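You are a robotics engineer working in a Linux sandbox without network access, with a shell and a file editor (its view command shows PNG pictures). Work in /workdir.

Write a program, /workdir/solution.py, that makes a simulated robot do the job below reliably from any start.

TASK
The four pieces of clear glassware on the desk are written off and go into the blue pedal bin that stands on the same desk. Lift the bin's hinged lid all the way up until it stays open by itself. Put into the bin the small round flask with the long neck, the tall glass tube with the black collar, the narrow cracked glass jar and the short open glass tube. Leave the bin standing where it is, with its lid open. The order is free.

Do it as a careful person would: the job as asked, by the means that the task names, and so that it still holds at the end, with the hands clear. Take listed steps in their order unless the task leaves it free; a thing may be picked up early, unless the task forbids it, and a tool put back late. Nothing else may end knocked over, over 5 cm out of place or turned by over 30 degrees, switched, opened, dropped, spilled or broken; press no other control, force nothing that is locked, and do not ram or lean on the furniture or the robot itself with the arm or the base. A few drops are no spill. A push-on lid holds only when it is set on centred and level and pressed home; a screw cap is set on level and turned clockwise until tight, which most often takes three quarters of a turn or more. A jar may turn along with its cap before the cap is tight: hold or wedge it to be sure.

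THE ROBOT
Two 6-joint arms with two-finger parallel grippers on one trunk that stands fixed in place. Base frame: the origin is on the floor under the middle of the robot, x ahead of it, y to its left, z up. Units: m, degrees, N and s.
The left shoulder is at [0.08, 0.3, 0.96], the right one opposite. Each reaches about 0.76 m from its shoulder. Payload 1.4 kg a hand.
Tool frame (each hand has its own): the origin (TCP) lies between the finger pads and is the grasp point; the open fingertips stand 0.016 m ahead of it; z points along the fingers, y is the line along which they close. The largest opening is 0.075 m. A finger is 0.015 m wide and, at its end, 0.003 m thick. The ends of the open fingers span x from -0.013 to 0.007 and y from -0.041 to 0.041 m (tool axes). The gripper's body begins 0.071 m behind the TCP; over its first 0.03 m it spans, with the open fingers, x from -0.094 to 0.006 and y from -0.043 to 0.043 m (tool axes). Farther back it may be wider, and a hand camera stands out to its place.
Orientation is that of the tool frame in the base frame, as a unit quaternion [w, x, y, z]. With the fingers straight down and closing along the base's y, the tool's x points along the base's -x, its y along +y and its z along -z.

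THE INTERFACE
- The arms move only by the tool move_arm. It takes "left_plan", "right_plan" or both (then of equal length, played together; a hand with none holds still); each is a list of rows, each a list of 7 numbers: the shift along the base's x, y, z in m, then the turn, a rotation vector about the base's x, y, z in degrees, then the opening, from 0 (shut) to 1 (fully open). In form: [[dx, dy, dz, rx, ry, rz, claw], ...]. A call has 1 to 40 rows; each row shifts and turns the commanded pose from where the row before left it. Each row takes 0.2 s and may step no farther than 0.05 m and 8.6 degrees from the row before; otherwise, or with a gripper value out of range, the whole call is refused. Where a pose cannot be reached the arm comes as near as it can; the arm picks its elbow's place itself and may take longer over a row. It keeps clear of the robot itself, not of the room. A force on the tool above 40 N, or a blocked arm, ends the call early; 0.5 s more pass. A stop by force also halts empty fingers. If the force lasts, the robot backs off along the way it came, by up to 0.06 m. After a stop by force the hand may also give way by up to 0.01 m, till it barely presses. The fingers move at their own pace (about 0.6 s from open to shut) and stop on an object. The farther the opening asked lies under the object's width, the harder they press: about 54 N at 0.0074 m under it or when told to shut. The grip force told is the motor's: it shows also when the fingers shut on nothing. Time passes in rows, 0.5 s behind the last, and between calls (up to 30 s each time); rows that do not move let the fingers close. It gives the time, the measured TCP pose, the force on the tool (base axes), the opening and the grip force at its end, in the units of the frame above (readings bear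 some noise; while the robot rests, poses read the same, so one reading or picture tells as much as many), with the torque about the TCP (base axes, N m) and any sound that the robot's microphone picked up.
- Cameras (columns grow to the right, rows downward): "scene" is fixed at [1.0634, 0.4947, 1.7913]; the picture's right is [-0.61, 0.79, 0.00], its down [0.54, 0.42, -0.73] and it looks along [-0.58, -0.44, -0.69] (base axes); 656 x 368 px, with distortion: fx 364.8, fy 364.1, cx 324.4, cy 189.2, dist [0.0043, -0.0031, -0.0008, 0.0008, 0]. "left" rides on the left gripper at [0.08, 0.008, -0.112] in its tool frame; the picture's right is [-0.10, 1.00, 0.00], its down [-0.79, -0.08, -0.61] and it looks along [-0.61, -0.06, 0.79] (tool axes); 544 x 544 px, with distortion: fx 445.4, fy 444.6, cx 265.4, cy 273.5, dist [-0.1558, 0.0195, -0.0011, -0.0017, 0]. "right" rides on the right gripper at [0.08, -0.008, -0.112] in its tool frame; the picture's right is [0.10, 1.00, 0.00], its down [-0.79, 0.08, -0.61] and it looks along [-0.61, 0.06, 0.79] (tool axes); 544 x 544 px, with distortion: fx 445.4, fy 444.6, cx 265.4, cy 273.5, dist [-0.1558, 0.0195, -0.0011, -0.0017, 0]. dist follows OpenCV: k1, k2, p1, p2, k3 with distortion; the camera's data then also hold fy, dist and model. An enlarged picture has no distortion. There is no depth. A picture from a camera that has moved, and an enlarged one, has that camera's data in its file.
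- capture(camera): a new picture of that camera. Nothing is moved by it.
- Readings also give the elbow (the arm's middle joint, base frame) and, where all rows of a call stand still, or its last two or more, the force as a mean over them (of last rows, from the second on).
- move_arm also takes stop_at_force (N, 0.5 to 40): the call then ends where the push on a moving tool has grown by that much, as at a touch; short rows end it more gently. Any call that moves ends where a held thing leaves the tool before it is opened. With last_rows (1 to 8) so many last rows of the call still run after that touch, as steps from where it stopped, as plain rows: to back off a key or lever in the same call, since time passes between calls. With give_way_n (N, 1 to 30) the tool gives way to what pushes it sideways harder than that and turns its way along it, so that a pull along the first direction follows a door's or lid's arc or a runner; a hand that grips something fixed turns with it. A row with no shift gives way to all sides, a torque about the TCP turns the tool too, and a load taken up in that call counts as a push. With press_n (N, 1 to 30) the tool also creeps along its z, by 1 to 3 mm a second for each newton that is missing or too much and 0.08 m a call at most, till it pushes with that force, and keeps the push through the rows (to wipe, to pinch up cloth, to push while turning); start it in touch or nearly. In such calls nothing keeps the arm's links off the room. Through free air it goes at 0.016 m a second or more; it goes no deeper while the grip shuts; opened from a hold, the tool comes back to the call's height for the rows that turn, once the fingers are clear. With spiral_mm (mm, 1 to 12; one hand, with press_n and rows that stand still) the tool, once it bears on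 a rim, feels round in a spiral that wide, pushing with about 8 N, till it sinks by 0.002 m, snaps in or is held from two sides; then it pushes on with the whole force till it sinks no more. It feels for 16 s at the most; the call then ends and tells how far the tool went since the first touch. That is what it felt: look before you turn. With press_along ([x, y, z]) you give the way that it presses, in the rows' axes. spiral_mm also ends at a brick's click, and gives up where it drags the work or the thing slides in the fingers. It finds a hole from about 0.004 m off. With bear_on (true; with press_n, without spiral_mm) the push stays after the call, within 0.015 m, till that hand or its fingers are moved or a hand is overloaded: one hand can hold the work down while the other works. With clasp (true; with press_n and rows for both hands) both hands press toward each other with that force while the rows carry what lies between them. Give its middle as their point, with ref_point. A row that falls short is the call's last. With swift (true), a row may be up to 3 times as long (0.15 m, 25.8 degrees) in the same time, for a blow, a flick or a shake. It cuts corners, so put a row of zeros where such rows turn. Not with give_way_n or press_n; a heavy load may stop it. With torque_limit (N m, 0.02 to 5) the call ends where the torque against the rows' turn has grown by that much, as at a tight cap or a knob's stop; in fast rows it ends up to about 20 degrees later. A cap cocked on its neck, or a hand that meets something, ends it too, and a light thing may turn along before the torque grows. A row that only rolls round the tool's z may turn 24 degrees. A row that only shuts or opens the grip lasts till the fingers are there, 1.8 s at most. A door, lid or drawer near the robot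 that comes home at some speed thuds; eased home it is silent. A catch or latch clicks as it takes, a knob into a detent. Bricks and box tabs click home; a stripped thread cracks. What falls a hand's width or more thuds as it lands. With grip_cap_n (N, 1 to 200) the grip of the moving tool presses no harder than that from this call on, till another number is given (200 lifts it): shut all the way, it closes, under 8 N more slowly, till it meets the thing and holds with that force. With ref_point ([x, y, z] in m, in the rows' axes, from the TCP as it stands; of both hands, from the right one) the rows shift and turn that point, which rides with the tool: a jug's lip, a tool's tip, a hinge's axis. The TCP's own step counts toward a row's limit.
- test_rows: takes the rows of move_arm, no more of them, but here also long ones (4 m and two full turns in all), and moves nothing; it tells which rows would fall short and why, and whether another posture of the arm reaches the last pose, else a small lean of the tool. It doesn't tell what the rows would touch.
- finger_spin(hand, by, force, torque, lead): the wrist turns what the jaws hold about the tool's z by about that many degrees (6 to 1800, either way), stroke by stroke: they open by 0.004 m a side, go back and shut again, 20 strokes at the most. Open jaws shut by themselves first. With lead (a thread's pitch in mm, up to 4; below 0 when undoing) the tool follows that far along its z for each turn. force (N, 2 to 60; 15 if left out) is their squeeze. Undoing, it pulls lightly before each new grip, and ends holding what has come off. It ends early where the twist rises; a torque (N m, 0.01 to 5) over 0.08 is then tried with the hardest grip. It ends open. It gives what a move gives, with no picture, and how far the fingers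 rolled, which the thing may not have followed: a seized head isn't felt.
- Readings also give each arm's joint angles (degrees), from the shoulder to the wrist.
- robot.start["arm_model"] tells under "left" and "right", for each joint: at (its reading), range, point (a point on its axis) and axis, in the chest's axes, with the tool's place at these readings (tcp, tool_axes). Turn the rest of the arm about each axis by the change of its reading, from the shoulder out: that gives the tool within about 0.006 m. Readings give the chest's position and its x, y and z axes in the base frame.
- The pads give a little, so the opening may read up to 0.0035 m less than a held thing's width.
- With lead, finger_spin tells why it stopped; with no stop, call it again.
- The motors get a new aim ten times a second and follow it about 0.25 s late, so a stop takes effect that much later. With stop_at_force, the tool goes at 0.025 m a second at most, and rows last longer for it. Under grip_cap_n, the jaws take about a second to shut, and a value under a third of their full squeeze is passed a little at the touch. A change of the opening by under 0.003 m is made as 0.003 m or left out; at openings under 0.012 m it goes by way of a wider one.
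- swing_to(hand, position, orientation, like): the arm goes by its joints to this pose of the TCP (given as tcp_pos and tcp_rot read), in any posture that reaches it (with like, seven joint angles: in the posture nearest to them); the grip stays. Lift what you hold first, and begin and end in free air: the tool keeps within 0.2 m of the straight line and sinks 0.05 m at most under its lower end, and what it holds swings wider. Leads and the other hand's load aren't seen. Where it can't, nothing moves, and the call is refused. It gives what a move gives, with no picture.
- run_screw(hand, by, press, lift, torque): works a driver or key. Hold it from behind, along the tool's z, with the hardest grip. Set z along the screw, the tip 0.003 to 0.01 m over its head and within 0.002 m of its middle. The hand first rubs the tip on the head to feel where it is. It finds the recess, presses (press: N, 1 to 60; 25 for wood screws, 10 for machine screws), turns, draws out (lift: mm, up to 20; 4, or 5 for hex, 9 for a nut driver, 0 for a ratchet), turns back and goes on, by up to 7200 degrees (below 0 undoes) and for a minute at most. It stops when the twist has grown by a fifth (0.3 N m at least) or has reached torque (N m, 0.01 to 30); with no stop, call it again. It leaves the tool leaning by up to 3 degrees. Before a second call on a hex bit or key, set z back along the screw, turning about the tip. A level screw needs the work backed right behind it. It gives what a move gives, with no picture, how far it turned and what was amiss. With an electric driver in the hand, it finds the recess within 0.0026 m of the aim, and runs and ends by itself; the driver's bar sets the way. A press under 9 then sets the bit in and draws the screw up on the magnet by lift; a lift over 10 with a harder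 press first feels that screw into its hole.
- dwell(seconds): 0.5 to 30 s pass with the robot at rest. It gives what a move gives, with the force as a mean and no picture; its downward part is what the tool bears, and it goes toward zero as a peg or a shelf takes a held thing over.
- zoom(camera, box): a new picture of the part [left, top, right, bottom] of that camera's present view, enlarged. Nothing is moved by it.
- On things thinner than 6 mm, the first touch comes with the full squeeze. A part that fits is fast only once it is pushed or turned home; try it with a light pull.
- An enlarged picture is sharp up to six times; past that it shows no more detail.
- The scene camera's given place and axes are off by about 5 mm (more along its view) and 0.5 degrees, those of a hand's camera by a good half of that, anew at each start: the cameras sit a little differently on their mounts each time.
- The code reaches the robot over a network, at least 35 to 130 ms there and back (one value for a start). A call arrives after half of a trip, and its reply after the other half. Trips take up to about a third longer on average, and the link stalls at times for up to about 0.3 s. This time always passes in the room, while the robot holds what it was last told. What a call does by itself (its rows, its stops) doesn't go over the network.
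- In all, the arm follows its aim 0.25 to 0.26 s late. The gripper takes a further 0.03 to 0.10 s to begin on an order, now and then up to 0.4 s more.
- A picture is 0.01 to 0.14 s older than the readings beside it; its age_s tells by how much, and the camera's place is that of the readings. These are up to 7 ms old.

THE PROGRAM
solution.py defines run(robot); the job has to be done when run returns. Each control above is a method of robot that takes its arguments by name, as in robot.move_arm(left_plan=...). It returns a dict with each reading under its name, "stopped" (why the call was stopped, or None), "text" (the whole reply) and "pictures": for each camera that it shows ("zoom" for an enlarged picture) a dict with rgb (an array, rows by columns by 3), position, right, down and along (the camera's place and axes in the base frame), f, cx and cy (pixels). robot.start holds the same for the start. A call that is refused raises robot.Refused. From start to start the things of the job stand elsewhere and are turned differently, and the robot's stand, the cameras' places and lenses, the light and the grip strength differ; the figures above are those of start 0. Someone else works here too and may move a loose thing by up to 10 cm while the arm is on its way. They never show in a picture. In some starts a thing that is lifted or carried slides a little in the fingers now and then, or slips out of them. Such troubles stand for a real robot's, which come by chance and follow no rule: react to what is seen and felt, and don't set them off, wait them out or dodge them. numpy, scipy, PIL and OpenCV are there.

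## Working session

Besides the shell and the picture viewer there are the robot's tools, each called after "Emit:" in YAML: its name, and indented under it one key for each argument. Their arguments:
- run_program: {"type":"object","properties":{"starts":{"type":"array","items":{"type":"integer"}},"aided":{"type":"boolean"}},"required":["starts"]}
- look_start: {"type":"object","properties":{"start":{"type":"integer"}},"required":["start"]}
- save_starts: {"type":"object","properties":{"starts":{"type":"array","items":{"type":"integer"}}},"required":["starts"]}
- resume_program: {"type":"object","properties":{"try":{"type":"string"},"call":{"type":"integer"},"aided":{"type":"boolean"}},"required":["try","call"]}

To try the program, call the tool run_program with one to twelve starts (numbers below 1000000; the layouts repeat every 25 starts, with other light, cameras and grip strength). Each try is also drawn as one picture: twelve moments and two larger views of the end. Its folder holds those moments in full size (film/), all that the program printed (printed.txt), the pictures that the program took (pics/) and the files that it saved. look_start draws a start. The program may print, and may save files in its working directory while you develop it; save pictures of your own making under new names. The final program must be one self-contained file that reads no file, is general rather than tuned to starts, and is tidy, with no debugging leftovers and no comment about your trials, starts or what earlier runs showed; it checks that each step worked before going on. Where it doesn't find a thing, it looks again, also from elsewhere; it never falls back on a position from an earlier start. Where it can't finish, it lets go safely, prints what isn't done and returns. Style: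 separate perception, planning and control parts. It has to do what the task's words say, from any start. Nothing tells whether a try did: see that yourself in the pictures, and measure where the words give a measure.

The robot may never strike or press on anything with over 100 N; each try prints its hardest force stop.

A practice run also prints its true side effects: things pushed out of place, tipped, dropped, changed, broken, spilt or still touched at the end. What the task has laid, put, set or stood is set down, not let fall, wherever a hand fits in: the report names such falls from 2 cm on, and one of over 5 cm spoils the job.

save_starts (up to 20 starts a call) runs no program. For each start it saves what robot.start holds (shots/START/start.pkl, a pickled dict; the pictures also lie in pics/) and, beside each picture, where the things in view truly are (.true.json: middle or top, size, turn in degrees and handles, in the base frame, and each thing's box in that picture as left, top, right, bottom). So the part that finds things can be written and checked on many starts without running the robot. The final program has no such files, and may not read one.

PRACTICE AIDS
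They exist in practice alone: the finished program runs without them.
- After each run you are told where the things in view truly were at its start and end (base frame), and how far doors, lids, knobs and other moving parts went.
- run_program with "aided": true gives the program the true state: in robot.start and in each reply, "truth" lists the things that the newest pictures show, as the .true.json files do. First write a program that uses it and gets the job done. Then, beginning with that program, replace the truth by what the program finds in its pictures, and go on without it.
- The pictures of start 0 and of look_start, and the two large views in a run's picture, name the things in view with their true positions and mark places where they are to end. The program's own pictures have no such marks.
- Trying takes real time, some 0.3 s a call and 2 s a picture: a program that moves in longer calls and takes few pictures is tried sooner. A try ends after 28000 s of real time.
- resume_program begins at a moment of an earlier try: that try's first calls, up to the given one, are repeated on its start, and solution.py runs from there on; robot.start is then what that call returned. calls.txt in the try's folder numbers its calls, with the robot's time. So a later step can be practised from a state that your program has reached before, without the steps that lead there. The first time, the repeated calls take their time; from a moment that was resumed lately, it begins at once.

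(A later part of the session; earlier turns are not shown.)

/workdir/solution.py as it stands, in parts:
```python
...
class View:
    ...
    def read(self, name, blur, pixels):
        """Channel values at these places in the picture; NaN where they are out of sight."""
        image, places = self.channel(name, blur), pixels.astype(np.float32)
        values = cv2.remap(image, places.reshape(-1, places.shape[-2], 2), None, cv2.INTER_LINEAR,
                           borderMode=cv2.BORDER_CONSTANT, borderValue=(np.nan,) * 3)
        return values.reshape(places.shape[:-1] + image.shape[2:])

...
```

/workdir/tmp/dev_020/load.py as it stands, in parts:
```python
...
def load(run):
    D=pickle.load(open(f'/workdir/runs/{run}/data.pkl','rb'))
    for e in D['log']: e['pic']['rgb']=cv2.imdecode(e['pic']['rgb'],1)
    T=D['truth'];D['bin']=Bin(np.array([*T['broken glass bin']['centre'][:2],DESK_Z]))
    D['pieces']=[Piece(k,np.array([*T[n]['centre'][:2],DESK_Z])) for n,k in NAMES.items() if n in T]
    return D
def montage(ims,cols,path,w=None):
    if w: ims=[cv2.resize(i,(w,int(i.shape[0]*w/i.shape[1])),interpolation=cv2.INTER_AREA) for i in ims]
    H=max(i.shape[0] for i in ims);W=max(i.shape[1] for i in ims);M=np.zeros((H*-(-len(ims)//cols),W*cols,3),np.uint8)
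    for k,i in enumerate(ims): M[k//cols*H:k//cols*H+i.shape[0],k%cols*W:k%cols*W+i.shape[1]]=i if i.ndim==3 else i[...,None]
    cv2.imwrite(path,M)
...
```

View /workdir/runs/048_start323/film.png

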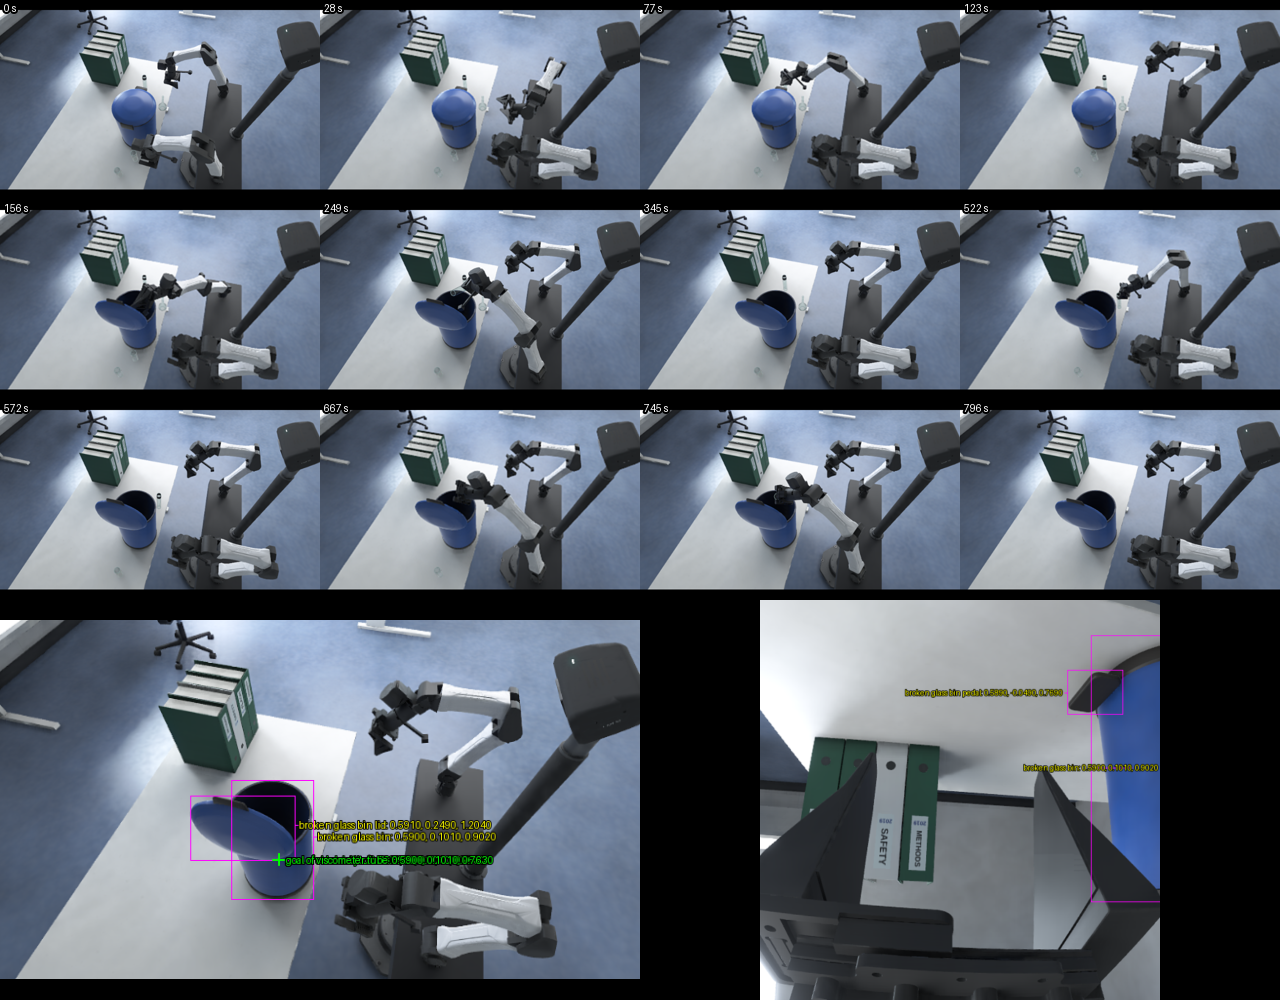

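View /workdir/runs/048_start321/film.png

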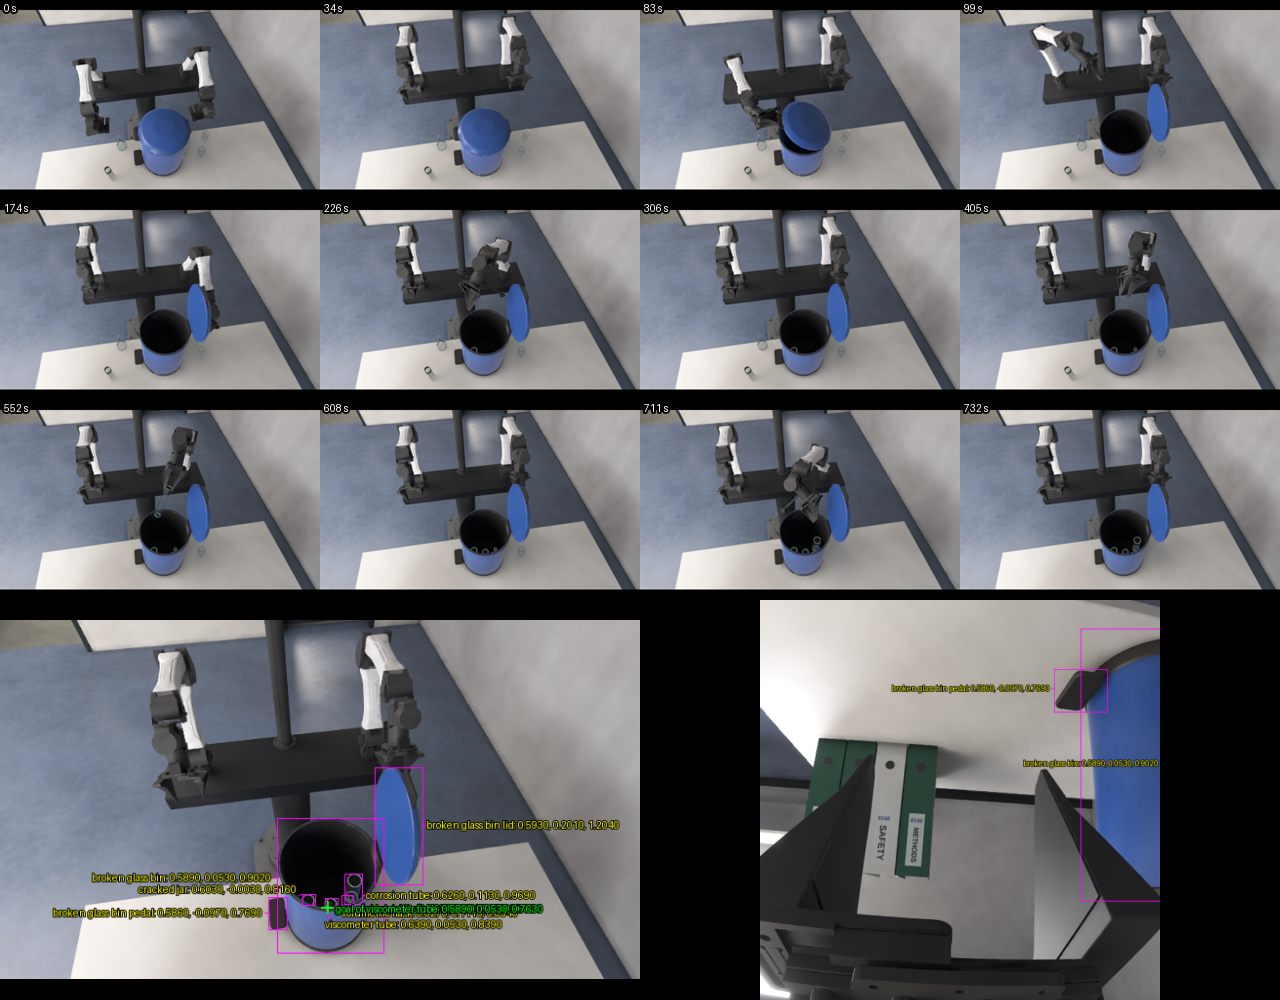

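Emit:
run_program:
  starts: [608,609,610,611,612,613]

```text
start 608: the program ran to its end; ended at 758 s after 310 calls; force stops 0; side effects: none; picture: runs/049_start608/film.png
truly, at the start (base frame, m): broken glass bin lid middle [0.59, -0.151, 1.093], turned to -0.0 degrees (shut 0.0, open 94.0); cracked jar middle [0.571, 0.08, 0.792], turned 68.0 degrees; broken glass bin middle [0.59, -0.15, 0.902], turned 0.0 degrees; volumetric flask middle [0.503, -0.403, 0.81], turned 39.0 degrees; corrosion tube middle [0.721, 0.113, 0.785], turned 161.0 degrees; viscometer tube middle [0.556, -0.531, 0.815], turned 42.0 degrees; broken glass bin pedal middle [0.59, -0.3, 0.769], turned to -0.0 degrees (shut 0.0, open 6.0)
truly, at the end (base frame, m): broken glass bin lid middle [0.591, -0.001, 1.204], turned to 94.0 degrees (shut 0.0, open 94.0); cracked jar middle [0.63, -0.189, 0.816], turned 8.0 degrees; broken glass bin middle [0.589, -0.149, 0.902], turned -1.0 degrees; corrosion tube middle [0.609, -0.1, 0.809], turned -130.0 degrees; viscometer tube middle [0.559, -0.083, 0.839], turned 160.0 degrees; broken glass bin pedal middle [0.588, -0.299, 0.769], turned to -0.0 degrees (shut 0.0, open 6.0)
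truly, parts that move: broken glass bin lid turns from 0 (shut) to 94 (open) degrees: -0 at the start, -0 to 94 on the way, 94 at the end; broken glass bin pedal turns from 0 (shut) to 6 (open) degrees: -0 at the start, -0 to -0 on the way, -0 at the end
Trouble: the short tube has slipped out
Trouble: the short tube has slid to the fingers' ends
The flask is in the bin, let go from 27 mm.
The tall tube with the collar is in the bin, let go from 5 mm.
The cracked jar is in the bin, let go from 29 mm.
The short tube is in the bin, let go from 31 mm.
The lid stands open.

start 609: the program ran to its end; ended at 589 s after 233 calls; force stops 0; side effects: none; picture: runs/049_start609/film.png
truly, at the start (base frame, m): broken glass bin lid middle [0.59, 0.149, 1.093], turned to -0.0 degrees (shut 0.0, open 94.0); cracked jar middle [0.579, 0.375, 0.792], turned 105.0 degrees; broken glass bin middle [0.59, 0.15, 0.902], turned 0.0 degrees; volumetric flask middle [0.49, -0.146, 0.81], turned 32.0 degrees; corrosion tube middle [0.611, 0.499, 0.785], turned 23.0 degrees; viscometer tube middle [0.656, -0.028, 0.815], turned -33.0 degrees; broken glass bin pedal middle [0.59, 0.0, 0.769], turned to -0.0 degrees (shut 0.0, open 6.0)
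truly, at the end (base frame, m): broken glass bin lid middle [0.59, 0.298, 1.204], turned to 94.0 degrees (shut 0.0, open 94.0); cracked jar middle [0.63, 0.185, 0.816], turned 155.0 degrees; broken glass bin middle [0.59, 0.15, 0.902], turned 0.0 degrees; volumetric flask middle [0.647, 0.129, 0.834], turned 49.0 degrees; corrosion tube middle [0.594, 0.102, 0.809], turned -95.0 degrees; viscometer tube middle [0.624, 0.078, 0.839], turned -113.0 degrees
truly, parts that move: broken glass bin lid turns from 0 (shut) to 94 (open) degrees: -0 at the start, -0 to 94 on the way, 94 at the end; broken glass bin pedal turns from 0 (shut) to 6 (open) degrees: -0 at the start, -0 to -0 on the way, -0 at the end
The flask is in the bin, let go from 14 mm.
The tall tube with the collar is in the bin, let go from 2 mm.
The cracked jar is in the bin, let go from 31 mm.
The short tube is in the bin, let go from 31 mm.
The lid stands open.

start 610: the program ran to its end; ended at 693 s after 266 calls; force stops 0; side effects: volumetric flask was let fall 3 cm into its place; picture: runs/049_start610/film.png
truly, at the start (base frame, m): broken glass bin lid middle [0.64, 0.049, 1.093], turned to -0.0 degrees (shut 0.0, open 94.0); cracked jar middle [0.556, 0.319, 0.792], turned -75.0 degrees; broken glass bin middle [0.64, 0.05, 0.902], turned 0.0 degrees; volumetric flask middle [0.539, -0.282, 0.81], turned 9.0 degrees; corrosion tube middle [0.702, 0.293, 0.785], turned -53.0 degrees; viscometer tube middle [0.715, -0.275, 0.815], turned 21.0 degrees
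truly, at the end (base frame, m): broken glass bin lid middle [0.641, 0.199, 1.204], turned to 94.0 degrees (shut 0.0, open 94.0); cracked jar middle [0.696, 0.106, 0.986], turned -37.0 degrees; broken glass bin middle [0.64, 0.051, 0.902], turned 0.0 degrees; volumetric flask middle [0.675, -0.007, 0.834], turned 7.0 degrees; corrosion tube middle [0.676, -0.007, 0.969], turned -95.0 degrees; viscometer tube middle [0.691, 0.103, 0.839], turned 95.0 degrees
truly, parts that move: broken glass bin lid turns from 0 (shut) to 94 (open) degrees: -0 at the start, -0 to 94 on the way, 94 at the end; broken glass bin pedal turns from 0 (shut) to 6 (open) degrees: -0 at the start, -0 to -0 on the way, -0 at the end
The flask is in the bin, let go from 27 mm.
The tall tube with the collar is in the bin, let go from 27 mm.
The cracked jar is in the bin, let go from 3 mm.
The short tube is in the bin, let go from 4 mm.
The lid stands open.

start 611: the program ran to its end; ended at 640 s after 253 calls; force stops 0; side effects: none; picture: runs/049_start611/film.png
truly, at the start (base frame, m): broken glass bin lid middle [0.59, -0.151, 1.093], turned to -0.0 degrees (shut 0.0, open 94.0); cracked jar middle [0.596, 0.021, 0.792], turned 83.0 degrees; broken glass bin middle [0.59, -0.15, 0.902], turned 0.0 degrees; volumetric flask middle [0.56, -0.519, 0.81], turned -42.0 degrees; corrosion tube middle [0.578, 0.214, 0.785], turned -116.0 degrees; viscometer tube middle [0.644, -0.481, 0.815], turned -45.0 degrees; broken glass bin pedal middle [0.59, -0.3, 0.769], turned to -0.0 degrees (shut 0.0, open 6.0)
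truly, at the end (base frame, m): broken glass bin lid middle [0.59, -0.002, 1.204], turned to 94.0 degrees (shut 0.0, open 94.0); cracked jar middle [0.634, -0.193, 0.816], turned 67.0 degrees; broken glass bin middle [0.59, -0.15, 0.902], turned 0.0 degrees; volumetric flask middle [0.65, -0.133, 0.834], turned 9.0 degrees; corrosion tube middle [0.607, -0.093, 0.809], turned -92.0 degrees
truly, parts that move: broken glass bin lid turns from 0 (shut) to 94 (open) degrees: -0 at the start, -0 to 94 on the way, 94 at the end; broken glass bin pedal turns from 0 (shut) to 6 (open) degrees: -0 at the start, -0 to -0 on the way, -0 at the end
The flask is in the bin, let go from 12 mm.
The tall tube with the collar is in the bin, let go from 15 mm.
The cracked jar is in the bin, let go from 27 mm.
The short tube is in the bin, let go from 24 mm.
The lid stands open.

start 612: the program ran to its end; ended at 824 s after 277 calls; force stops 0; side effects: none; picture: runs/049_start612/film.png
truly, at the start (base frame, m): broken glass bin lid middle [0.59, 0.049, 1.093], turned to -0.0 degrees (shut 0.0, open 94.0); cracked jar middle [0.567, 0.406, 0.792], turned -133.0 degrees; broken glass bin middle [0.59, 0.05, 0.902], turned 0.0 degrees; volumetric flask middle [0.482, -0.317, 0.81], turned -46.0 degrees; corrosion tube middle [0.692, 0.383, 0.785], turned -98.0 degrees; viscometer tube middle [0.707, -0.242, 0.815], turned -65.0 degrees; broken glass bin pedal middle [0.59, -0.1, 0.769], turned to -0.0 degrees (shut 0.0, open 6.0)
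truly, at the end (base frame, m): broken glass bin lid middle [0.593, 0.201, 1.204], turned to 94.0 degrees (shut 0.0, open 94.0); cracked jar middle [0.611, -0.004, 0.816], turned 137.0 degrees; broken glass bin middle [0.589, 0.053, 0.902], turned -1.0 degrees; volumetric flask middle [0.631, 0.112, 0.834], turned 45.0 degrees; corrosion tube middle [0.61, -0.003, 0.934], turned -164.0 degrees; viscometer tube middle [0.641, 0.044, 0.839], turned -39.0 degrees; broken glass bin pedal middle [0.585, -0.097, 0.769], turned to -0.0 degrees (shut 0.0, open 6.0)
truly, parts that move: broken glass bin lid turns from 0 (shut) to 94 (open) degrees: -0 at the start, -0 to 94 on the way, 94 at the end; broken glass bin pedal turns from 0 (shut) to 6 (open) degrees: -0 at the start, -0 to -0 on the way, -0 at the end
Trouble: the short tube would stay too high over the bin's floor
Trouble: the short tube would stay too high over the bin's floor
Trouble: the short tube would stay too high over the bin's floor
The flask is in the bin, let go from 14 mm.
The tall tube with the collar is in the bin, let go from 17 mm.
The cracked jar is in the bin, let go from 32 mm.
The short tube is in the bin, let go from 2 mm.
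The lid stands open.

start 613: the program ran to its end; ended at 724 s after 272 calls; force stops 0; side effects: volumetric flask was let fall 3 cm into its place; picture: runs/049_start613/film.png
truly, at the start (base frame, m): broken glass bin lid middle [0.64, 0.049, 1.093], turned to -0.0 degrees (shut 0.0, open 94.0); cracked jar middle [0.638, 0.375, 0.792], turned 145.0 degrees; broken glass bin middle [0.64, 0.05, 0.902], turned 0.0 degrees; volumetric flask middle [0.53, -0.237, 0.81], turned -18.0 degrees; corrosion tube middle [0.696, 0.358, 0.785], turned 84.0 degrees; viscometer tube middle [0.713, -0.336, 0.815], turned -93.0 degrees; broken glass bin pedal middle [0.64, -0.1, 0.769], turned to -0.0 degrees (shut 0.0, open 6.0)
truly, at the end (base frame, m): broken glass bin lid middle [0.64, 0.198, 1.204], turned to 94.0 degrees (shut 0.0, open 94.0); cracked jar middle [0.705, 0.099, 0.986], turned 174.0 degrees; broken glass bin middle [0.64, 0.05, 0.902], turned 0.0 degrees; volumetric flask middle [0.67, -0.004, 0.834], turned -18.0 degrees; corrosion tube middle [0.671, -0.003, 0.969], turned 35.0 degrees; viscometer tube middle [0.701, 0.097, 0.839], turned -18.0 degrees
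truly, parts that move: broken glass bin lid turns from 0 (shut) to 94 (open) degrees: -0 at the start, -0 to 94 on the way, 94 at the end; broken glass bin pedal turns from 0 (shut) to 6 (open) degrees: -0 at the start, -0 to -0 on the way, -0 at the end
Trouble: the flask would stay too high over the bin's floor
The flask is in the bin, let go from 26 mm.
The tall tube with the collar is in the bin, let go from 31 mm.
The cracked jar is in the bin, let go from 4 mm.
The short tube is in the bin, let go from 1 mm.
The lid stands open.
```

```bash
cd /workdir; cmp solution.py runs/049_start613/solution.py && echo same; cat > dev/t.py <<'E'
exec(open('dev/load.py').read())
ims=[]
for s in (608,611):
    fs=sorted(f for f in glob.glob(f'runs/049_start{s}/pics/*.png') if 'left' in f or 'right' in f)
    print(fs[-1]);im=cv2.imread(fs[-1]);im=(255*(im/255.)**.55).astype(np.uint8)
    ims.append(cv2.resize(im,(800,800),interpolation=cv2.INTER_CUBIC))
montage(ims,2,'/tmp/m.png')
E
OPENBLAS_NUM_THREADS=1 python3 dev/t.py
```

```text
same
runs/049_start608/pics/347_right.png
runs/049_start611/pics/286_right.png
```

View /tmp/m.png

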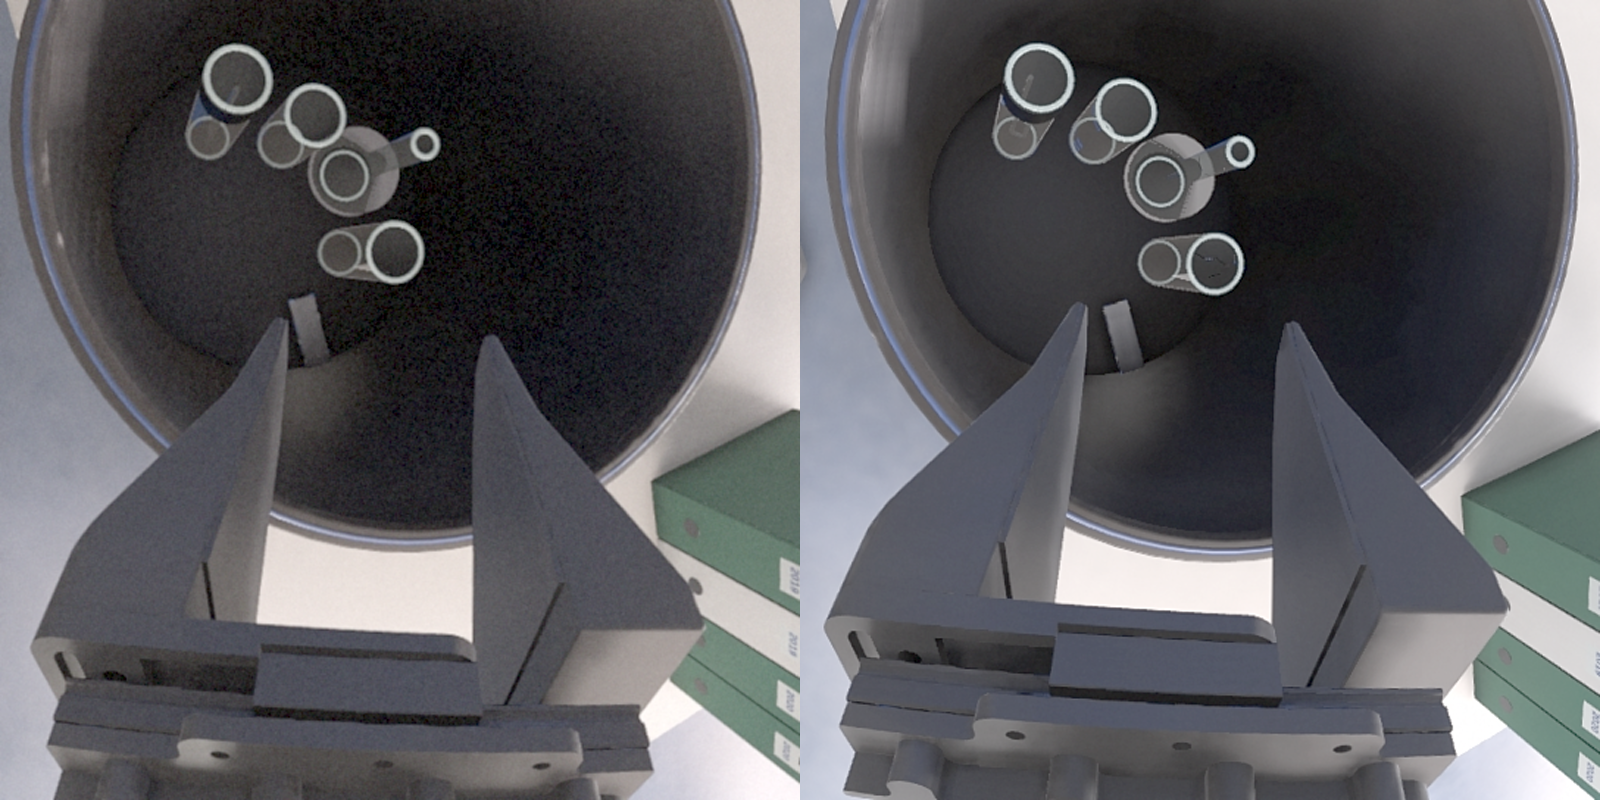

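View /workdir/runs/049_start608/film.png

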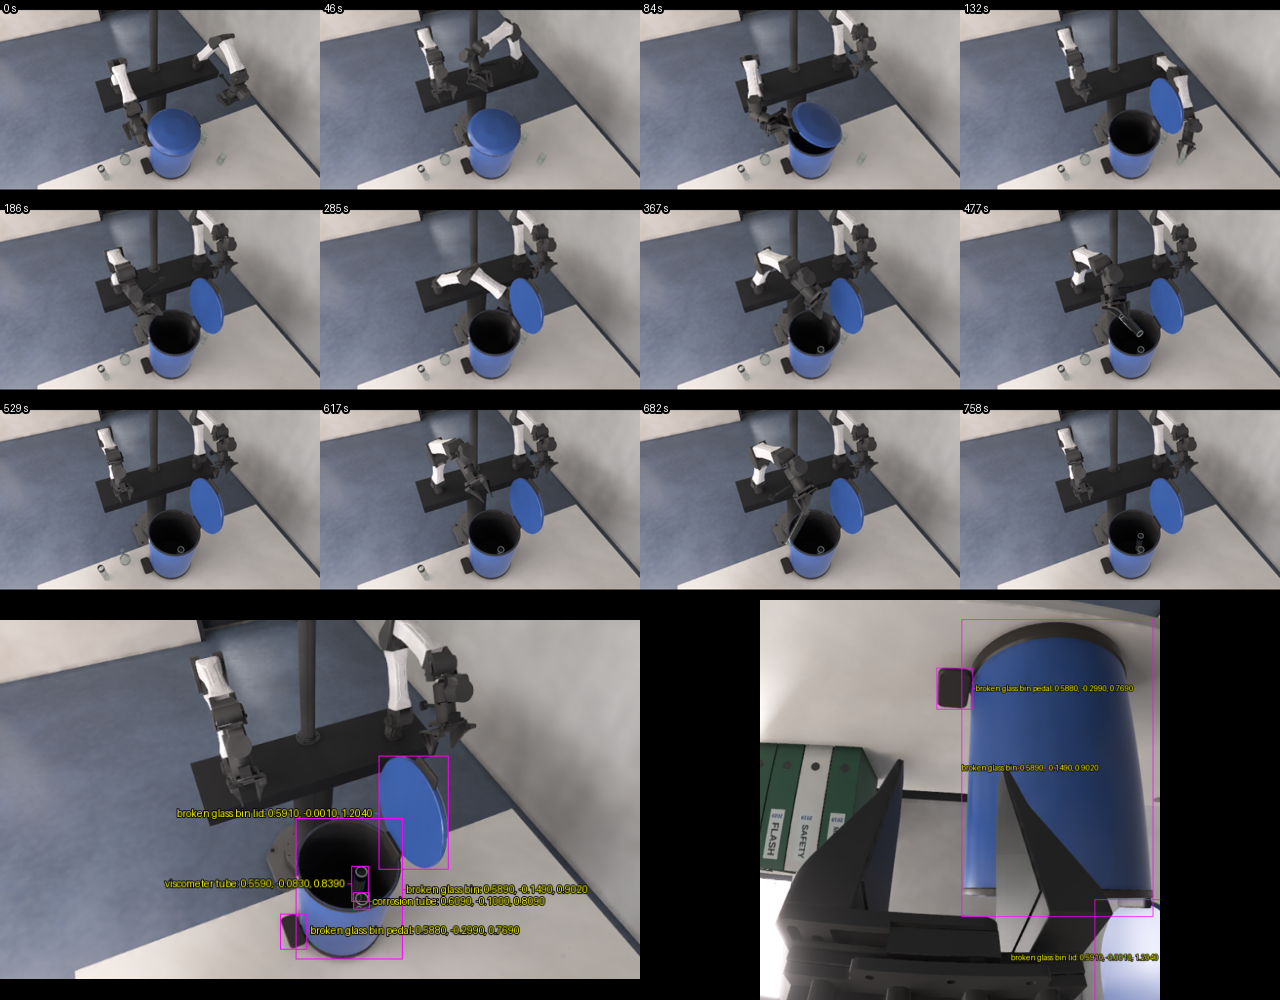

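```bash
cd /workdir; cmp solution.py runs/048_start220/solution.py && cmp solution.py runs/049_start613/solution.py && echo "same file in all 12 tries"; grep -nE "truth|pickle|debug|[^_a-z]open\(|imwrite|TODO|^import|^from|print\(" solution.py | cut -c1-130; cp solution.py bak/final_solution.py
```

```text
same file in all 12 tries
6:from collections import Counter, namedtuple
7:from contextlib import suppress
8:from dataclasses import dataclass, field, replace
9:from itertools import permutations, product
11:import cv2
12:import numpy as np
13:from scipy.spatial.transform import Rotation, Slerp
2167:                print("Trouble:", trouble)
2356:            print("Trouble:", trouble)
2365:            return print("Not done: the bin was not found, and nothing was touched.")
2384:                print(f"The {kind.name} is in the bin, let go from {1000 * self.binned[kind]:.0f} mm.{tipped}")
2386:                print(f"Not done: the {kind.name} is not in the bin.")
2387:        print("The lid stands open." if self.eyes.lid >= LID_OPEN else "Not done: the lid is not all the way up.")
```

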